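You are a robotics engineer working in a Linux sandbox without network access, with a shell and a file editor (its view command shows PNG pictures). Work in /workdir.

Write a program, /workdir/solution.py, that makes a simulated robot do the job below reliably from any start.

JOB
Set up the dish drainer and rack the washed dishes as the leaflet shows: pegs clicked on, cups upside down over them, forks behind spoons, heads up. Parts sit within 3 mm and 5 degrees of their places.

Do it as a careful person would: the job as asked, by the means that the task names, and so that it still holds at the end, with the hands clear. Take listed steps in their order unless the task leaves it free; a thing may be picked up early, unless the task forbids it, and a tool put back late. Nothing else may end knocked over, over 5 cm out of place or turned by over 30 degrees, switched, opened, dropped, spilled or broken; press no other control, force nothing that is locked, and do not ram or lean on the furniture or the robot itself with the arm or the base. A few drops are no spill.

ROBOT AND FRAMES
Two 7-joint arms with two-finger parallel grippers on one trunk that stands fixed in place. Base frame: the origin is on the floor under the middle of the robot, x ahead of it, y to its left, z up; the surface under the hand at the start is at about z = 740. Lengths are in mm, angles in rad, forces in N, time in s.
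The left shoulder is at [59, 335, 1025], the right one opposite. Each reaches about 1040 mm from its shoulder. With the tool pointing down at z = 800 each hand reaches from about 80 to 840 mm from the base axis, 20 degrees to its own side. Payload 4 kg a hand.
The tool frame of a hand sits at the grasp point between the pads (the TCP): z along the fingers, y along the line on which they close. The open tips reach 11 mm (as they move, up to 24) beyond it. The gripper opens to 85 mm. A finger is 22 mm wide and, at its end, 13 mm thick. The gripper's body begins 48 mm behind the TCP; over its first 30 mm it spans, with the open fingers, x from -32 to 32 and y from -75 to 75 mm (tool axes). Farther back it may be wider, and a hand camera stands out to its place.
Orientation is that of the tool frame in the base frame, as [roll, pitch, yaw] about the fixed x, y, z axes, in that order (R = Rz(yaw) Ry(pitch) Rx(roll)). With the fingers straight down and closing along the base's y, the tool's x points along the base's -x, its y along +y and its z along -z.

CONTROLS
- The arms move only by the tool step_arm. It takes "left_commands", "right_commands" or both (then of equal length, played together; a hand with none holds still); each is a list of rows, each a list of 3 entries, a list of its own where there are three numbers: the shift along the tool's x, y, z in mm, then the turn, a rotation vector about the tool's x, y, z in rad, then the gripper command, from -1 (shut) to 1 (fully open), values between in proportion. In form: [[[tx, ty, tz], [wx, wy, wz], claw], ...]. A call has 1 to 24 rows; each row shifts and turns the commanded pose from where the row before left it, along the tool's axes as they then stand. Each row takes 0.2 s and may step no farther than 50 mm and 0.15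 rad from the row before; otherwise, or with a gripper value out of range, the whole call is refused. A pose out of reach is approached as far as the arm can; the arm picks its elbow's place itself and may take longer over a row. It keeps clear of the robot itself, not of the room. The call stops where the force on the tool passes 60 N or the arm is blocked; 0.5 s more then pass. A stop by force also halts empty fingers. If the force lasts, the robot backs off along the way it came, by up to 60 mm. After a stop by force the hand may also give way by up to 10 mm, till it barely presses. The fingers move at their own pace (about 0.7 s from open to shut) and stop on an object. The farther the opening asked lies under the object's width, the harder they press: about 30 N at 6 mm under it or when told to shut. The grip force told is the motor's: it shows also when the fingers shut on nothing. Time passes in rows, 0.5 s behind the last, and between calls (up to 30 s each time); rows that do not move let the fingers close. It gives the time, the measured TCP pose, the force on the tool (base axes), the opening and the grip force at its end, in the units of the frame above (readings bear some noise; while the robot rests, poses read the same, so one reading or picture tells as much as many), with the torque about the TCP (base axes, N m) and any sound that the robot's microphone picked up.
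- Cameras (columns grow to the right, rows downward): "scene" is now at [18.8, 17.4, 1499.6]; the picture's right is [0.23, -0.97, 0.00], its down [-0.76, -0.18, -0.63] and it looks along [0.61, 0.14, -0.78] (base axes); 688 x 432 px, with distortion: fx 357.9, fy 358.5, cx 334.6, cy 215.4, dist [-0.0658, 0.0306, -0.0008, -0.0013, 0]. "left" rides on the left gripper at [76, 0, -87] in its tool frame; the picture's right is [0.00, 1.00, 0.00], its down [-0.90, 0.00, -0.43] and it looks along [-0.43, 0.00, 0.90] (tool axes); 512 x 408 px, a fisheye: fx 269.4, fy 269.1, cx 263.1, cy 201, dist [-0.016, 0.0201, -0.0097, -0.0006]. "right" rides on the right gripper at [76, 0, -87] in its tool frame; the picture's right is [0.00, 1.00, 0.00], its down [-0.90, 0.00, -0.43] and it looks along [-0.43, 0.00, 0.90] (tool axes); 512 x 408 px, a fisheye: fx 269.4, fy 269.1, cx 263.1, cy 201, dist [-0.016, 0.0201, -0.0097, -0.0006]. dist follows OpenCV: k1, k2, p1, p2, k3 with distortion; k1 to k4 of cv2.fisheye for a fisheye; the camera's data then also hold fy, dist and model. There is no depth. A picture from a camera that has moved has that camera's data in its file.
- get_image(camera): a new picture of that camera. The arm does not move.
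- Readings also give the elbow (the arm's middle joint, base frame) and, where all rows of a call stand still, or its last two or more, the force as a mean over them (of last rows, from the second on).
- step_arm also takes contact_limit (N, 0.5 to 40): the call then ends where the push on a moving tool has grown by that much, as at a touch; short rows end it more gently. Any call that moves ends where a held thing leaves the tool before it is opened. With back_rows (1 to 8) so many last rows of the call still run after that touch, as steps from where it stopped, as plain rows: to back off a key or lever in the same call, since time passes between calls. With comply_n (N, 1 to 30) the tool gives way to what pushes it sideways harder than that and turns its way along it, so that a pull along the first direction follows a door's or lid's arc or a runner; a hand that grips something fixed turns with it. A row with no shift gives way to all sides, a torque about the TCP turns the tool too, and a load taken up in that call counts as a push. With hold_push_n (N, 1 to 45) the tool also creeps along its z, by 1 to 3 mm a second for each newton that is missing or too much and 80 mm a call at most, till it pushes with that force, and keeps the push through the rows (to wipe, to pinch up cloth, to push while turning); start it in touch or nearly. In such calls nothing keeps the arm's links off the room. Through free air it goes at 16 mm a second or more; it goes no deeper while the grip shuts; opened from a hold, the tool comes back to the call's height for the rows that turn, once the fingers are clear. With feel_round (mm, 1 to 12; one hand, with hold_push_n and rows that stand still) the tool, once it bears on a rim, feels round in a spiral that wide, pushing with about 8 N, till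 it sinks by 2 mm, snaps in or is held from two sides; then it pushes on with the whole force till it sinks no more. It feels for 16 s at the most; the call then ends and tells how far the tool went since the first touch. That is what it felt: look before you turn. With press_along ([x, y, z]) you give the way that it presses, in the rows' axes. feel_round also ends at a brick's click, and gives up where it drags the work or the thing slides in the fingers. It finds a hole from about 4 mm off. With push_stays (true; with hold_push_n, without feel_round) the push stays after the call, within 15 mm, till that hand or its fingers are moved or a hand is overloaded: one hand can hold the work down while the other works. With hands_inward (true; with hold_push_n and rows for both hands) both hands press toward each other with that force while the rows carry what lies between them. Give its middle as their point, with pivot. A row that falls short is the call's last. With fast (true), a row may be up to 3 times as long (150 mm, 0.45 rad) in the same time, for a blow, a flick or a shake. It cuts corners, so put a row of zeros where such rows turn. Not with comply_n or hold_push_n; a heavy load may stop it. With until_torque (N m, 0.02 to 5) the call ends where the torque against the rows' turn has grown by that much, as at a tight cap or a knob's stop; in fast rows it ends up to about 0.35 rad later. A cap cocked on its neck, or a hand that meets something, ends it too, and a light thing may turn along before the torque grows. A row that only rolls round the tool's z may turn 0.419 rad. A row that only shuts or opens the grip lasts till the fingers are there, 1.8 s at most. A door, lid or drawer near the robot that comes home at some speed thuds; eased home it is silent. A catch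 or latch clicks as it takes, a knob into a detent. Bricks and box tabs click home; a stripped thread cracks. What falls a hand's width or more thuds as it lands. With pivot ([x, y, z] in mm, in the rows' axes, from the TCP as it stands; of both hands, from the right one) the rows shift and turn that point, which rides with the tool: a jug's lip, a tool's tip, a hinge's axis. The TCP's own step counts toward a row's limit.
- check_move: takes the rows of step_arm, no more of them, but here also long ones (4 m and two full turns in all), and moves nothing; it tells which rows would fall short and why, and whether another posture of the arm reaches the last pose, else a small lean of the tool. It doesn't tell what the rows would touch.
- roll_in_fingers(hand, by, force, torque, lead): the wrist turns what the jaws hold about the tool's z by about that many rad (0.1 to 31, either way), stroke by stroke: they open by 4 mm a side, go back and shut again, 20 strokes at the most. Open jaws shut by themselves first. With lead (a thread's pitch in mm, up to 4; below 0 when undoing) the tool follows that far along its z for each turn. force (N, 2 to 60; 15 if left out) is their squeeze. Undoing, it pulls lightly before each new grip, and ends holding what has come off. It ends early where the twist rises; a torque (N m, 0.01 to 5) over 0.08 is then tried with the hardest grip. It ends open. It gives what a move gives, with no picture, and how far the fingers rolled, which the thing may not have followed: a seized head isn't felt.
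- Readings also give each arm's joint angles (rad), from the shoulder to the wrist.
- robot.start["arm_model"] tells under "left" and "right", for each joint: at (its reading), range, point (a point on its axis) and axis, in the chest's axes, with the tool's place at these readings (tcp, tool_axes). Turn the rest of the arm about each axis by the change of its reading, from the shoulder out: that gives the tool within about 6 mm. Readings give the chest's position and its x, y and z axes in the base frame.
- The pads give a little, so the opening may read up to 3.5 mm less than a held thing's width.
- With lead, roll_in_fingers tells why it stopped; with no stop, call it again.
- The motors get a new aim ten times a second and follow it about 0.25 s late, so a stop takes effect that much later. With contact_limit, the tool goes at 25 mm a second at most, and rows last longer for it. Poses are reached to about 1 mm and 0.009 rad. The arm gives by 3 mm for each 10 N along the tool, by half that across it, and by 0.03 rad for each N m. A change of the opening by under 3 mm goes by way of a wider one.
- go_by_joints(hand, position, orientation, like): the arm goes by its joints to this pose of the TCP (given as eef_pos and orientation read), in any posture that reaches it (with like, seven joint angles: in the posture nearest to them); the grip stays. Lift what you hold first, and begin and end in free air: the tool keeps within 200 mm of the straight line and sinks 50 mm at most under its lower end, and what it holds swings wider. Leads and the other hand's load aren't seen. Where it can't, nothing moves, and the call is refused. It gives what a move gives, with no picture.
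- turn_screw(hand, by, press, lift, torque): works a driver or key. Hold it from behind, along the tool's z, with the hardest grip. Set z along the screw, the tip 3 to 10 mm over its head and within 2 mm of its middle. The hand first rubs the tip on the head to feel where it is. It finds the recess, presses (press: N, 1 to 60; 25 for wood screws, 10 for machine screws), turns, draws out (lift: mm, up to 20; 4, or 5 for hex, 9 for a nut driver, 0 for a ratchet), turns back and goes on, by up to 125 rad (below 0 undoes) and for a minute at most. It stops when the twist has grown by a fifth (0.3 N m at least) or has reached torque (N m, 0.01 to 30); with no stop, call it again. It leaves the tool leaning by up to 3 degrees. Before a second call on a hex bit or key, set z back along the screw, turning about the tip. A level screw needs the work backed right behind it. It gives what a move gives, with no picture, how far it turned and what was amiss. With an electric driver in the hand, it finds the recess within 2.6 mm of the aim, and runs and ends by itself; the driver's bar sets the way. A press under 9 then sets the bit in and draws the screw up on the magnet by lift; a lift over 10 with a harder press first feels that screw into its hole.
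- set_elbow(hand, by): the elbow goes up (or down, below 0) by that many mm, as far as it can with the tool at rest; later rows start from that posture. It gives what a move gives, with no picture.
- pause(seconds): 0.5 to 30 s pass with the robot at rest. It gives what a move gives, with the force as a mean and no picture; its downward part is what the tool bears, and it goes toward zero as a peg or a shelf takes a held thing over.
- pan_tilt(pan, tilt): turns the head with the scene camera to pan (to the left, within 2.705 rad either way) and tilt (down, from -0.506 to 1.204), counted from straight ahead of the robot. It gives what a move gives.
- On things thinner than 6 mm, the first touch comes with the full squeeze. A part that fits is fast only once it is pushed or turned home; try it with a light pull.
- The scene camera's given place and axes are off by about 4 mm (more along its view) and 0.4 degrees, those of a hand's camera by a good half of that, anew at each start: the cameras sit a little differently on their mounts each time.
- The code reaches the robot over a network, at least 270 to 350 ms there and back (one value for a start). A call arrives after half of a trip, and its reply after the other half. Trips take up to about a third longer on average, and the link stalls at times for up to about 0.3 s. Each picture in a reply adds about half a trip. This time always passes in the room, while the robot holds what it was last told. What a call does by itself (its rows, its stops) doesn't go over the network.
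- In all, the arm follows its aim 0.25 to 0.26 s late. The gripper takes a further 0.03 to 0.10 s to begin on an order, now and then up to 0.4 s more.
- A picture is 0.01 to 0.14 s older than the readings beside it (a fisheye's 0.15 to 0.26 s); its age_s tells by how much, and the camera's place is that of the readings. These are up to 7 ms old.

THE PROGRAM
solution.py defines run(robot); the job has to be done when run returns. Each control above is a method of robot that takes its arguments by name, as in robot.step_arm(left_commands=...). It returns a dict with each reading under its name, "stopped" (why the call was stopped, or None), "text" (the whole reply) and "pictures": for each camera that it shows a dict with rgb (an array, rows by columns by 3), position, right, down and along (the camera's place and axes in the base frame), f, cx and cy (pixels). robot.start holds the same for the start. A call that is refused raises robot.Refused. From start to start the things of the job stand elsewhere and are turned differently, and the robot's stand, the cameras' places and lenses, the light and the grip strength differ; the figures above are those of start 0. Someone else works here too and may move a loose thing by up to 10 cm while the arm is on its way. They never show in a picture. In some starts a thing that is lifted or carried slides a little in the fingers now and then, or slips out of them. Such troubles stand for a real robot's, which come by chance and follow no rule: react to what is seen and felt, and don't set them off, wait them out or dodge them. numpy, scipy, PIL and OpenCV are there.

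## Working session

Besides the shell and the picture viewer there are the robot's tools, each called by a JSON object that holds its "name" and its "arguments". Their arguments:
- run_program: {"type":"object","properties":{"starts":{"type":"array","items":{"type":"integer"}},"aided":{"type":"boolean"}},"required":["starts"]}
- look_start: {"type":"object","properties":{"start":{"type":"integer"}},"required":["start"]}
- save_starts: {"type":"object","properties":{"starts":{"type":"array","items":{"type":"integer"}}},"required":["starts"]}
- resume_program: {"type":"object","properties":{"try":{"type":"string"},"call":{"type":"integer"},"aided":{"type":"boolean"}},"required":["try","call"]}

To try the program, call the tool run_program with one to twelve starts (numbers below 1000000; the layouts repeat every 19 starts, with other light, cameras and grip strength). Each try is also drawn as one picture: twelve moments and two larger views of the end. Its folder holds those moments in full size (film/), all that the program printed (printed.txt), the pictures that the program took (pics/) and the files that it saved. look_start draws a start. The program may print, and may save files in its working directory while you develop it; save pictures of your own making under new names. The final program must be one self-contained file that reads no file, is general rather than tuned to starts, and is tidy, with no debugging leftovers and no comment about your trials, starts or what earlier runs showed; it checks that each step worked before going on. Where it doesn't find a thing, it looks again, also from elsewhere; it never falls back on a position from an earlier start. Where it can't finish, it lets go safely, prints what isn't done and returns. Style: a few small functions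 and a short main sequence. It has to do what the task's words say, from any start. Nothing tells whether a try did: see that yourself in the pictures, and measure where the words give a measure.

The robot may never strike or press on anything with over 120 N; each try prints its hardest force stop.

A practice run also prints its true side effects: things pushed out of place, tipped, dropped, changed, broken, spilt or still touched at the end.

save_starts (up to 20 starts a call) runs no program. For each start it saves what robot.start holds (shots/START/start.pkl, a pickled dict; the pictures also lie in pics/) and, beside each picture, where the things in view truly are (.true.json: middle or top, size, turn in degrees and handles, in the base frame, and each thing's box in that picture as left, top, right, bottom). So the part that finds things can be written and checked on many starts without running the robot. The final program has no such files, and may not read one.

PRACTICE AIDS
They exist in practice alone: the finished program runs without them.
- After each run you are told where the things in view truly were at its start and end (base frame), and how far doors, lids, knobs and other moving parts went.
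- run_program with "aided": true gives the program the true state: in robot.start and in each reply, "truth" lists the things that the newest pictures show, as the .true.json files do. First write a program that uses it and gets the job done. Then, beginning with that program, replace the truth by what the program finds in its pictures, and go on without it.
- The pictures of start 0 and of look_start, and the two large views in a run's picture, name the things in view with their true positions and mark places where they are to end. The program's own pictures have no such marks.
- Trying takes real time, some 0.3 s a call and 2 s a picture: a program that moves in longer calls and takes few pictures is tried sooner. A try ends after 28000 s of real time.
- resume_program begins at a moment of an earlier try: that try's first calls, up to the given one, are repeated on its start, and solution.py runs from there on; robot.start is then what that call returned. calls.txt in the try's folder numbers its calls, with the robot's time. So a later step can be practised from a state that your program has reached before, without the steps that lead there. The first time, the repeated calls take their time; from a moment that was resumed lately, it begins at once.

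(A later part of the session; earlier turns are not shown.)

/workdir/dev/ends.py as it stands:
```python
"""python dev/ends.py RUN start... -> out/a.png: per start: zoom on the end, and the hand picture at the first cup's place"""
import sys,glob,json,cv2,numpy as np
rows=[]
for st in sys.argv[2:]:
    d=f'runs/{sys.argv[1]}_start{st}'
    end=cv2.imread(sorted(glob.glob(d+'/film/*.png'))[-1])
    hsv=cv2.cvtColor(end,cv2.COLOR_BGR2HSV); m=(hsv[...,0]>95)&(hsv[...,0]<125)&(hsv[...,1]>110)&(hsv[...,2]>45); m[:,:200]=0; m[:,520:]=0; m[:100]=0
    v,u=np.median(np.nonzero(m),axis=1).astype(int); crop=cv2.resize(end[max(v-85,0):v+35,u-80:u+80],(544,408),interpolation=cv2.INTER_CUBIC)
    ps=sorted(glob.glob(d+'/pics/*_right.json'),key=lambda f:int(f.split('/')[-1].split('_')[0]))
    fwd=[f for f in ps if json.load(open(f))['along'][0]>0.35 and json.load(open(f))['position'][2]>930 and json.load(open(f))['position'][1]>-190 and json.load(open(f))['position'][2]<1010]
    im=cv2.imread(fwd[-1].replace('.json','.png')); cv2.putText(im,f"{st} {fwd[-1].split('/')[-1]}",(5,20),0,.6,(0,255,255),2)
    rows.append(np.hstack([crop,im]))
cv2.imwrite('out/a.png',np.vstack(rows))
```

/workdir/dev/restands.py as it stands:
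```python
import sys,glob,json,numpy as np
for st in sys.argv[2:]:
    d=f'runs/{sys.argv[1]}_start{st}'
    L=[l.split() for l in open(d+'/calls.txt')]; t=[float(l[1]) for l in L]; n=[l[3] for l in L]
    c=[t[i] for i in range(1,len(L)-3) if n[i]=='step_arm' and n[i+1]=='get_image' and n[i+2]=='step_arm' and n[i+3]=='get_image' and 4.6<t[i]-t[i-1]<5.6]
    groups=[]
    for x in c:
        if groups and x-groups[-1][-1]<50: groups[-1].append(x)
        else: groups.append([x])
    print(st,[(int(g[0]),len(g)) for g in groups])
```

View /workdir/out/a.png

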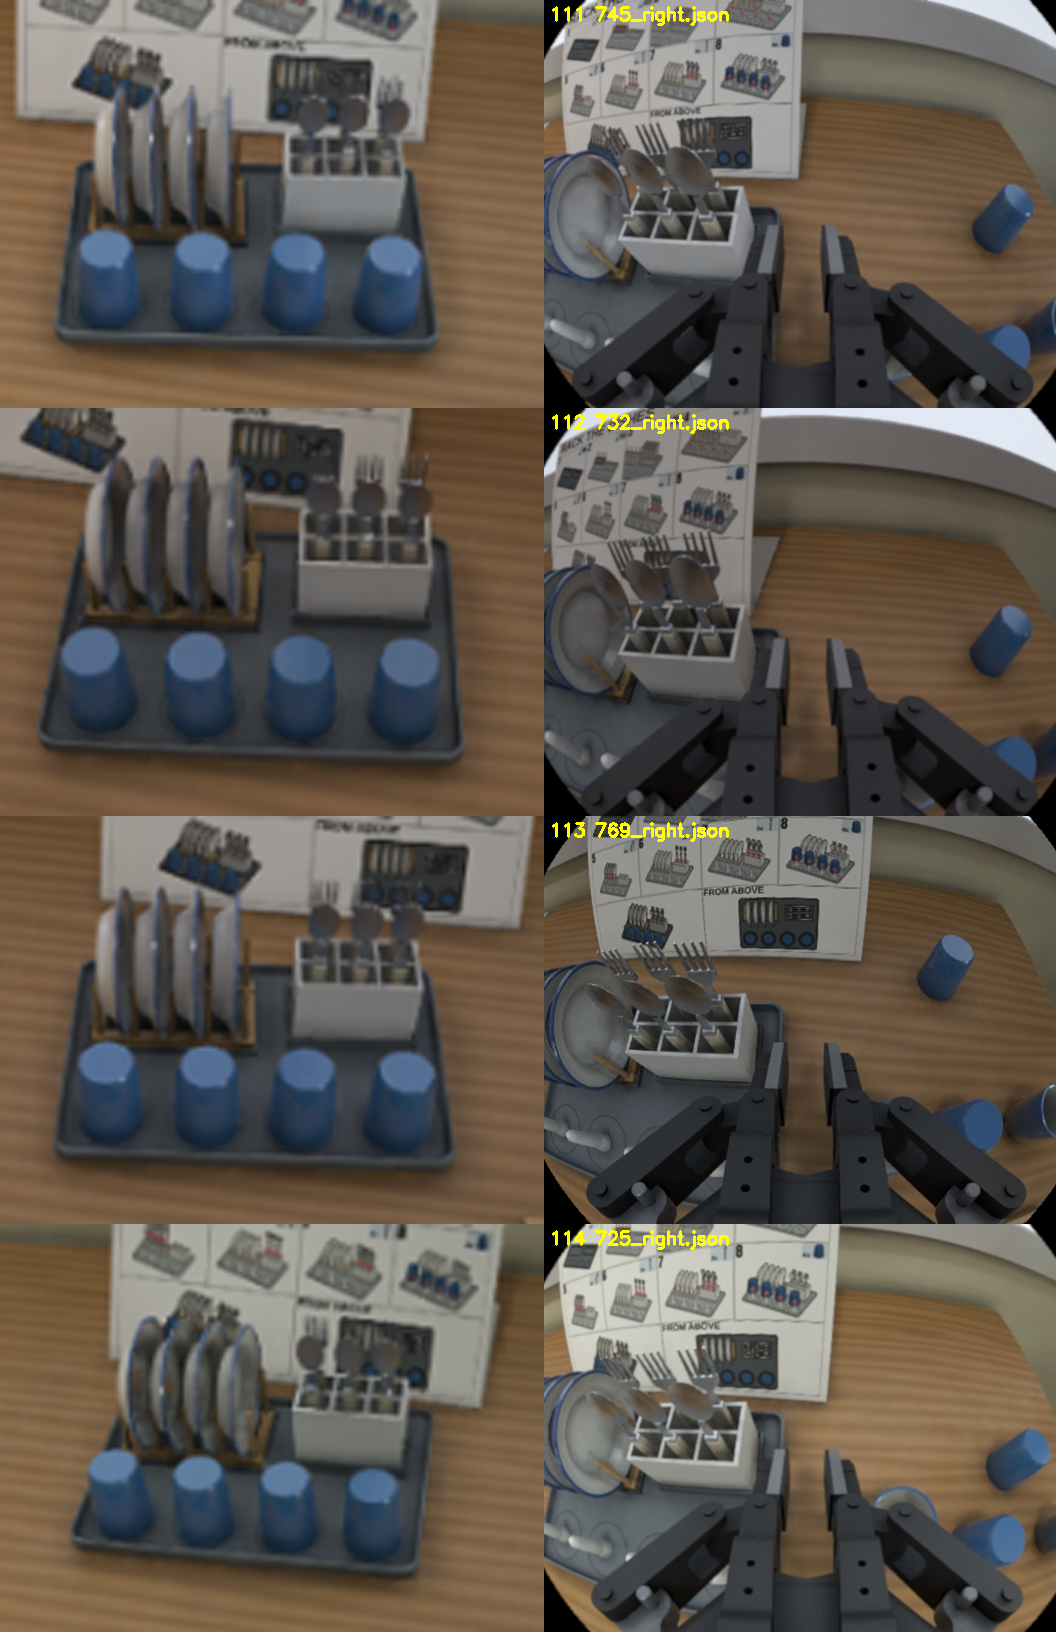

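{"name": "run_program", "arguments": {"starts": [115,116,117]}}

```text
start 115: the program ran to its end; ended at 2058 s after 998 calls; force stops 0; side effects: none; picture: runs/044_start115/film.png
truly, at the start (base frame, mm): dish drainer middle [594.0, 82.0, 752.0], turned -89.0 degrees; plate rack middle [360.0, 201.0, 778.0], turned -87.0 degrees; small plate middle [408.0, 380.0, 752.0], turned -170.0 degrees; small plate middle [382.0, 575.0, 752.0], turned 15.0 degrees; small plate middle [576.0, 341.0, 752.0], turned -87.0 degrees; small plate middle [616.0, 519.0, 752.0], turned 82.0 degrees; juice cup middle [541.0, -147.0, 776.0], turned -150.0 degrees; juice cup middle [560.0, -245.0, 776.0], turned -106.0 degrees; juice cup middle [539.0, -358.0, 776.0], turned -91.0 degrees; juice cup middle [705.0, -335.0, 776.0], turned -58.0 degrees; cutlery holder middle [668.0, -186.0, 779.0], turned 87.0 degrees; fork middle [374.0, -168.0, 758.0], turned 102.0 degrees; fork middle [399.0, -291.0, 758.0], turned 102.0 degrees; fork middle [408.0, -332.0, 758.0], turned 102.0 degrees; spoon middle [382.0, -209.0, 758.0], turned 102.0 degrees; spoon middle [391.0, -250.0, 758.0], turned 102.0 degrees
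truly, at the end (base frame, mm): dish drainer middle [594.0, 81.0, 752.0], turned -89.0 degrees; plate rack middle [641.0, 156.0, 786.0], turned 92.0 degrees; small plate middle [640.0, 205.0, 820.0], turned 1.0 degrees; small plate middle [640.0, 173.0, 820.0], turned -179.0 degrees; small plate middle [643.0, 109.0, 820.0], turned -3.0 degrees; small plate middle [641.0, 141.0, 821.0], turned 8.0 degrees; juice cup middle [528.0, 118.0, 784.0], turned 151.0 degrees; juice cup middle [532.0, -41.0, 784.0], turned 91.0 degrees; juice cup middle [525.0, 198.0, 784.0], turned -28.0 degrees; juice cup middle [530.0, 39.0, 784.0], turned 4.0 degrees; cutlery holder middle [645.0, -4.0, 787.0], turned 91.0 degrees; fork middle [659.0, -4.0, 829.0], turned 91.0 degrees; fork middle [658.0, 30.0, 829.0], turned 91.0 degrees; fork middle [659.0, -37.0, 829.0], turned 92.0 degrees; spoon middle [631.0, -5.0, 830.0], turned 91.0 degrees; spoon middle [631.0, 29.0, 830.0], turned 91.0 degrees
The drainer is set up and the dishes are racked.

start 116: the program ran to its end; ended at 1801 s after 851 calls; force stops 0; side effects: none; picture: runs/044_start116/film.png
truly, at the start (base frame, mm): dish drainer middle [536.0, 111.0, 752.0], turned -95.0 degrees; plate rack middle [336.0, 222.0, 778.0], turned -97.0 degrees; small plate middle [386.0, 446.0, 752.0], turned 175.0 degrees; small plate middle [427.0, 624.0, 752.0], turned 71.0 degrees; small plate middle [589.0, 395.0, 752.0], turned -34.0 degrees; small plate middle [714.0, 592.0, 752.0], turned -120.0 degrees; juice cup middle [499.0, -127.0, 776.0], turned -90.0 degrees; juice cup middle [492.0, -225.0, 776.0], turned -86.0 degrees; juice cup middle [491.0, -326.0, 776.0], turned -96.0 degrees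; juice cup middle [598.0, -302.0, 776.0], turned -86.0 degrees; cutlery holder middle [632.0, -132.0, 779.0], turned 7.0 degrees; fork middle [362.0, -125.0, 758.0], turned 82.0 degrees; fork middle [344.0, -250.0, 758.0], turned 82.0 degrees; fork middle [338.0, -291.0, 758.0], turned 82.0 degrees; spoon middle [356.0, -167.0, 758.0], turned 82.0 degrees; spoon middle [350.0, -208.0, 758.0], turned 82.0 degrees
truly, at the end (base frame, mm): dish drainer middle [537.0, 111.0, 752.0], turned -95.0 degrees; plate rack middle [591.0, 179.0, 786.0], turned 85.0 degrees; small plate middle [595.0, 229.0, 820.0], turned -6.0 degrees; small plate middle [587.0, 133.0, 820.0], turned 176.0 degrees; small plate middle [593.0, 197.0, 820.0], turned -8.0 degrees; small plate middle [590.0, 165.0, 820.0], turned 176.0 degrees; juice cup middle [473.0, 157.0, 784.0], turned 25.0 degrees; juice cup middle [461.0, -4.0, 784.0], turned 119.0 degrees; juice cup middle [480.0, 234.0, 784.0], turned -28.0 degrees; juice cup middle [468.0, 76.0, 784.0], turned 44.0 degrees; cutlery holder middle [577.0, 21.0, 787.0], turned 86.0 degrees; fork middle [592.0, 54.0, 829.0], turned 86.0 degrees; fork middle [590.0, 19.0, 829.0], turned 85.0 degrees; fork middle [588.0, -15.0, 829.0], turned 86.0 degrees; spoon middle [564.0, 56.0, 830.0], turned 85.0 degrees; spoon middle [564.0, 22.0, 830.0], turned 86.0 degrees
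Trying again: things have changed round the cup.
The drainer is set up and the dishes are racked.

start 117: the program ran to its end; ended at 1949 s after 881 calls; force stops 0; side effects: none; picture: runs/044_start117/film.png
truly, at the start (base frame, mm): dish drainer middle [592.0, 142.0, 752.0], turned -90.0 degrees; plate rack middle [420.0, 224.0, 778.0], turned -90.0 degrees; small plate middle [445.0, 392.0, 752.0], turned -87.0 degrees; small plate middle [458.0, 578.0, 752.0], turned -50.0 degrees; small plate middle [622.0, 395.0, 752.0], turned -90.0 degrees; small plate middle [736.0, 587.0, 752.0], turned -146.0 degrees; juice cup middle [614.0, -133.0, 776.0], turned -92.0 degrees; juice cup middle [584.0, -218.0, 776.0], turned -86.0 degrees; juice cup middle [583.0, -318.0, 776.0], turned -105.0 degrees; juice cup middle [676.0, -308.0, 776.0], turned -59.0 degrees; cutlery holder middle [789.0, -168.0, 779.0], turned 49.0 degrees; fork middle [465.0, -142.0, 758.0], turned 81.0 degrees; fork middle [444.0, -266.0, 758.0], turned 81.0 degrees; fork middle [438.0, -308.0, 758.0], turned 81.0 degrees; spoon middle [458.0, -183.0, 758.0], turned 81.0 degrees; spoon middle [451.0, -225.0, 758.0], turned 81.0 degrees
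truly, at the end (base frame, mm): dish drainer middle [592.0, 142.0, 752.0], turned -90.0 degrees; plate rack middle [641.0, 215.0, 786.0], turned 90.0 degrees; small plate middle [641.0, 168.0, 820.0], turned -5.0 degrees; small plate middle [640.0, 232.0, 820.0], turned 175.0 degrees; small plate middle [641.0, 200.0, 820.0], turned -151.0 degrees; small plate middle [641.0, 264.0, 820.0], turned 179.0 degrees; juice cup middle [527.0, 181.0, 784.0], turned 61.0 degrees; juice cup middle [525.0, 23.0, 784.0], turned 109.0 degrees; juice cup middle [527.0, 262.0, 784.0], turned 0.0 degrees; juice cup middle [527.0, 102.0, 784.0], turned 16.0 degrees; cutlery holder middle [640.0, 56.0, 787.0], turned 90.0 degrees; fork middle [654.0, 90.0, 829.0], turned 90.0 degrees; fork middle [654.0, 56.0, 829.0], turned 90.0 degrees; fork middle [656.0, 22.0, 829.0], turned 90.0 degrees; spoon middle [625.0, 91.0, 830.0], turned 91.0 degrees; spoon middle [625.0, 57.0, 830.0], turned 91.0 degrees
The drainer is set up and the dishes are racked.
```

```bash
cd /workdir; cmp solution.py /tmp/final_043.py && echo same; python dev/meas.py <<'EOF'
115: dish drainer middle [594.0, 81.0, 752.0], turned -89.0 degrees; plate rack middle [641.0, 156.0, 786.0], turned 92.0 degrees; small plate middle [640.0, 205.0, 820.0], turned 1.0 degrees; small plate middle [640.0, 173.0, 820.0], turned -179.0 degrees; small plate middle [643.0, 109.0, 820.0], turned -3.0 degrees; small plate middle [641.0, 141.0, 821.0], turned 8.0 degrees; juice cup middle [528.0, 118.0, 784.0], turned 151.0 degrees; juice cup middle [532.0, -41.0, 784.0], turned 91.0 degrees; juice cup middle [525.0, 198.0, 784.0], turned -28.0 degrees; juice cup middle [530.0, 39.0, 784.0], turned 4.0 degrees; cutlery holder middle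 [645.0, -4.0, 787.0], turned 91.0 degrees; fork middle [659.0, -4.0, 829.0], turned 91.0 degrees; fork middle [658.0, 30.0, 829.0], turned 91.0 degrees; fork middle [659.0, -37.0, 829.0], turned 92.0 degrees; spoon middle [631.0, -5.0, 830.0], turned 91.0 degrees; spoon middle [631.0, 29.0, 830.0], turned 91.0 degrees
116: dish drainer middle [537.0, 111.0, 752.0], turned -95.0 degrees; plate rack middle [591.0, 179.0, 786.0], turned 85.0 degrees; small plate middle [595.0, 229.0, 820.0], turned -6.0 degrees; small plate middle [587.0, 133.0, 820.0], turned 176.0 degrees; small plate middle [593.0, 197.0, 820.0], turned -8.0 degrees; small plate middle [590.0, 165.0, 820.0], turned 176.0 degrees; juice cup middle [473.0, 157.0, 784.0], turned 25.0 degrees; juice cup middle [461.0, -4.0, 784.0], turned 119.0 degrees; juice cup middle [480.0, 234.0, 784.0], turned -28.0 degrees; juice cup middle [468.0, 76.0, 784.0], turned 44.0 degrees; cutlery holder middle [577.0, 21.0, 787.0], turned 86.0 degrees; fork middle [592.0, 54.0, 829.0], turned 86.0 degrees; fork middle [590.0, 19.0, 829.0], turned 85.0 degrees; fork middle [588.0, -15.0, 829.0], turned 86.0 degrees; spoon middle [564.0, 56.0, 830.0], turned 85.0 degrees; spoon middle [564.0, 22.0, 830.0], turned 86.0 degrees
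117: dish drainer middle [592.0, 142.0, 752.0], turned -90.0 degrees; plate rack middle [641.0, 215.0, 786.0], turned 90.0 degrees; small plate middle [641.0, 168.0, 820.0], turned -5.0 degrees; small plate middle [640.0, 232.0, 820.0], turned 175.0 degrees; small plate middle [641.0, 200.0, 820.0], turned -151.0 degrees; small plate middle [641.0, 264.0, 820.0], turned 179.0 degrees; juice cup middle [527.0, 181.0, 784.0], turned 61.0 degrees; juice cup middle [525.0, 23.0, 784.0], turned 109.0 degrees; juice cup middle [527.0, 262.0, 784.0], turned 0.0 degrees; juice cup middle [527.0, 102.0, 784.0], turned 16.0 degrees; cutlery holder middle [640.0, 56.0, 787.0], turned 90.0 degrees; fork middle [654.0, 90.0, 829.0], turned 90.0 degrees; fork middle [654.0, 56.0, 829.0], turned 90.0 degrees; fork middle [656.0, 22.0, 829.0], turned 90.0 degrees; spoon middle [625.0, 91.0, 830.0], turned 91.0 degrees; spoon middle [625.0, 57.0, 830.0], turned 91.0 degrees
EOF
python dev/restands.py 044 115 116 117; python dev/ends.py 044 115 116 117; grep -h "" runs/04[234]_start1*/printed.txt | sort | uniq -c; grep -n "open(\|truth\|pickle\|imwrite" solution.py
```

```text
same
115: rack 0.3/1°; plate 0.4 0.5 1.5 1.1; cup 2.0 2.1 2.0 1.5; holder 1.5/0°; fork 1.8/0° 1.5/0° 1.7/1°; spoon 1.5/0° 2.1/0°
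     in holder: f(+0.2,-0.2)=0.3 f(-0.2,-0.5)=0.6 f(-0.3,+1.1)=1.1 s(-0.3,-0.8)=0.8 s(+0.3,-1.1)=1.1
116: rack 1.6/0°; plate 1.0 1.2 1.0 1.1; cup 1.8 1.2 2.9 0.9; holder 0.4/1°; fork 2.1/1° 1.5/0° 0.9/1°; spoon 2.7/0° 0.7/1°
     in holder: f(-1.7,-0.1)=1.7 f(-0.6,-0.9)=1.1 f(+0.3,-0.6)=0.7 s(-2.3,-0.6)=2.3 s(+0.7,-0.1)=0.7
117: rack 1.4/0°; plate 1.8 1.5 1.8 1.8; cup 1.4 1.4 1.0 1.0; holder 0.0/0°; fork 0.6/0° 0.6/0° 2.3/0°; spoon 1.5/1° 1.7/1°
     in holder: f(+0.2,-0.3)=0.4 f(+0.2,+0.0)=0.2 f(+2.2,+0.3)=2.3 s(-1.2,+0.7)=1.4 s(-1.2,+1.0)=1.6
115 [(868, 1), (939, 1), (1010, 7), (1236, 6), (1446, 1), (1522, 8)]
116 [(859, 4), (1015, 1), (1085, 1), (1157, 1), (1227, 2), (1322, 3)]
117 [(907, 1), (981, 1), (1054, 5), (1234, 4), (1395, 2), (1497, 4)]
     11 The drainer is set up and the dishes are racked.
      1 Trying again: the fork does not sit in the fingers as it should.
      1 Trying again: the spoon does not sit in the fingers as it should.
      2 Trying again: things have changed round the cup.
      1 Trying again: things have changed round the plate.
```

View /workdir/out/a.png

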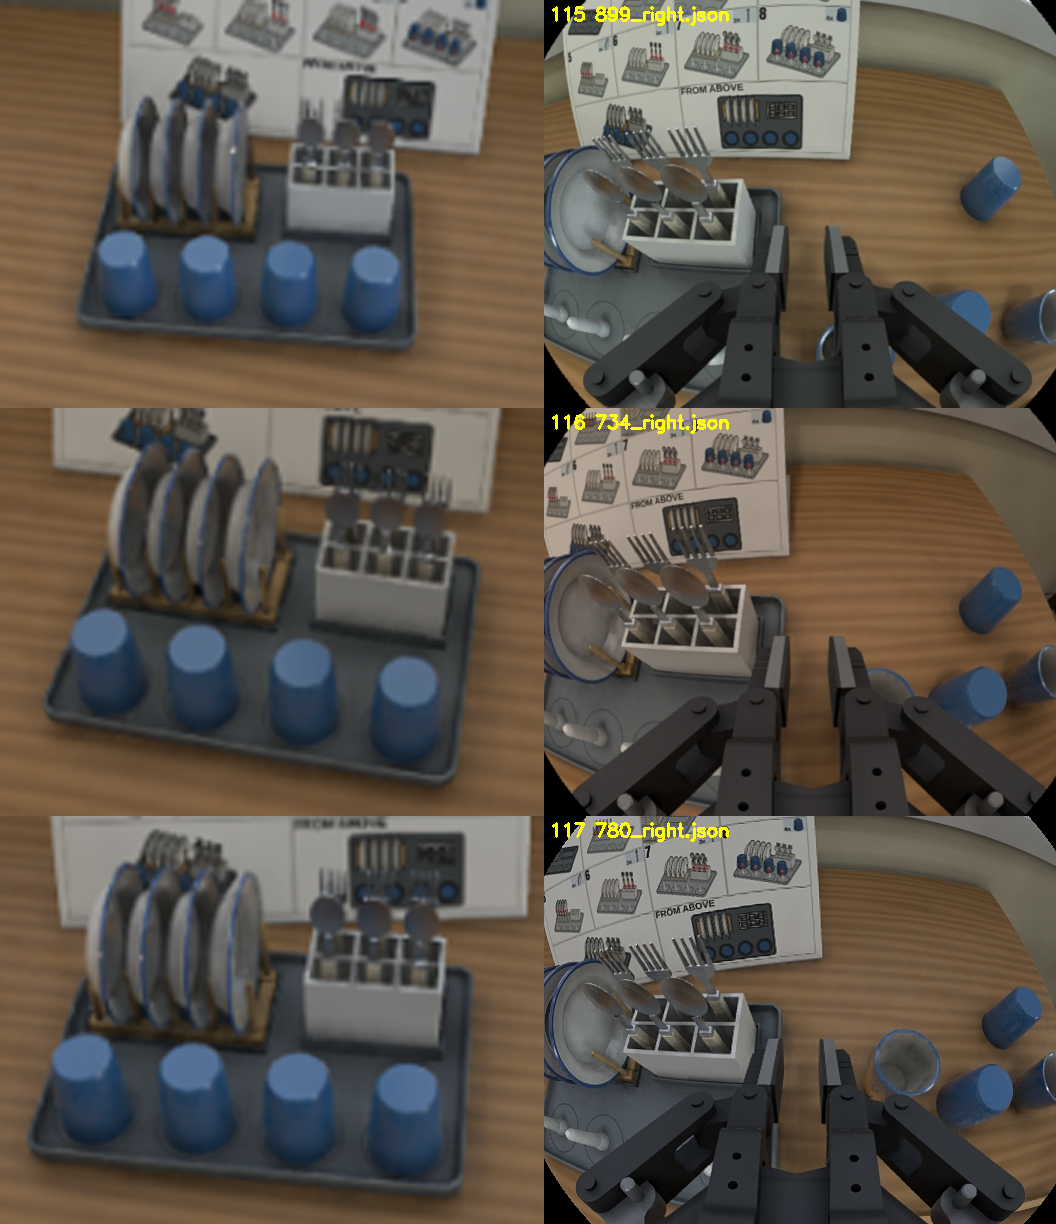

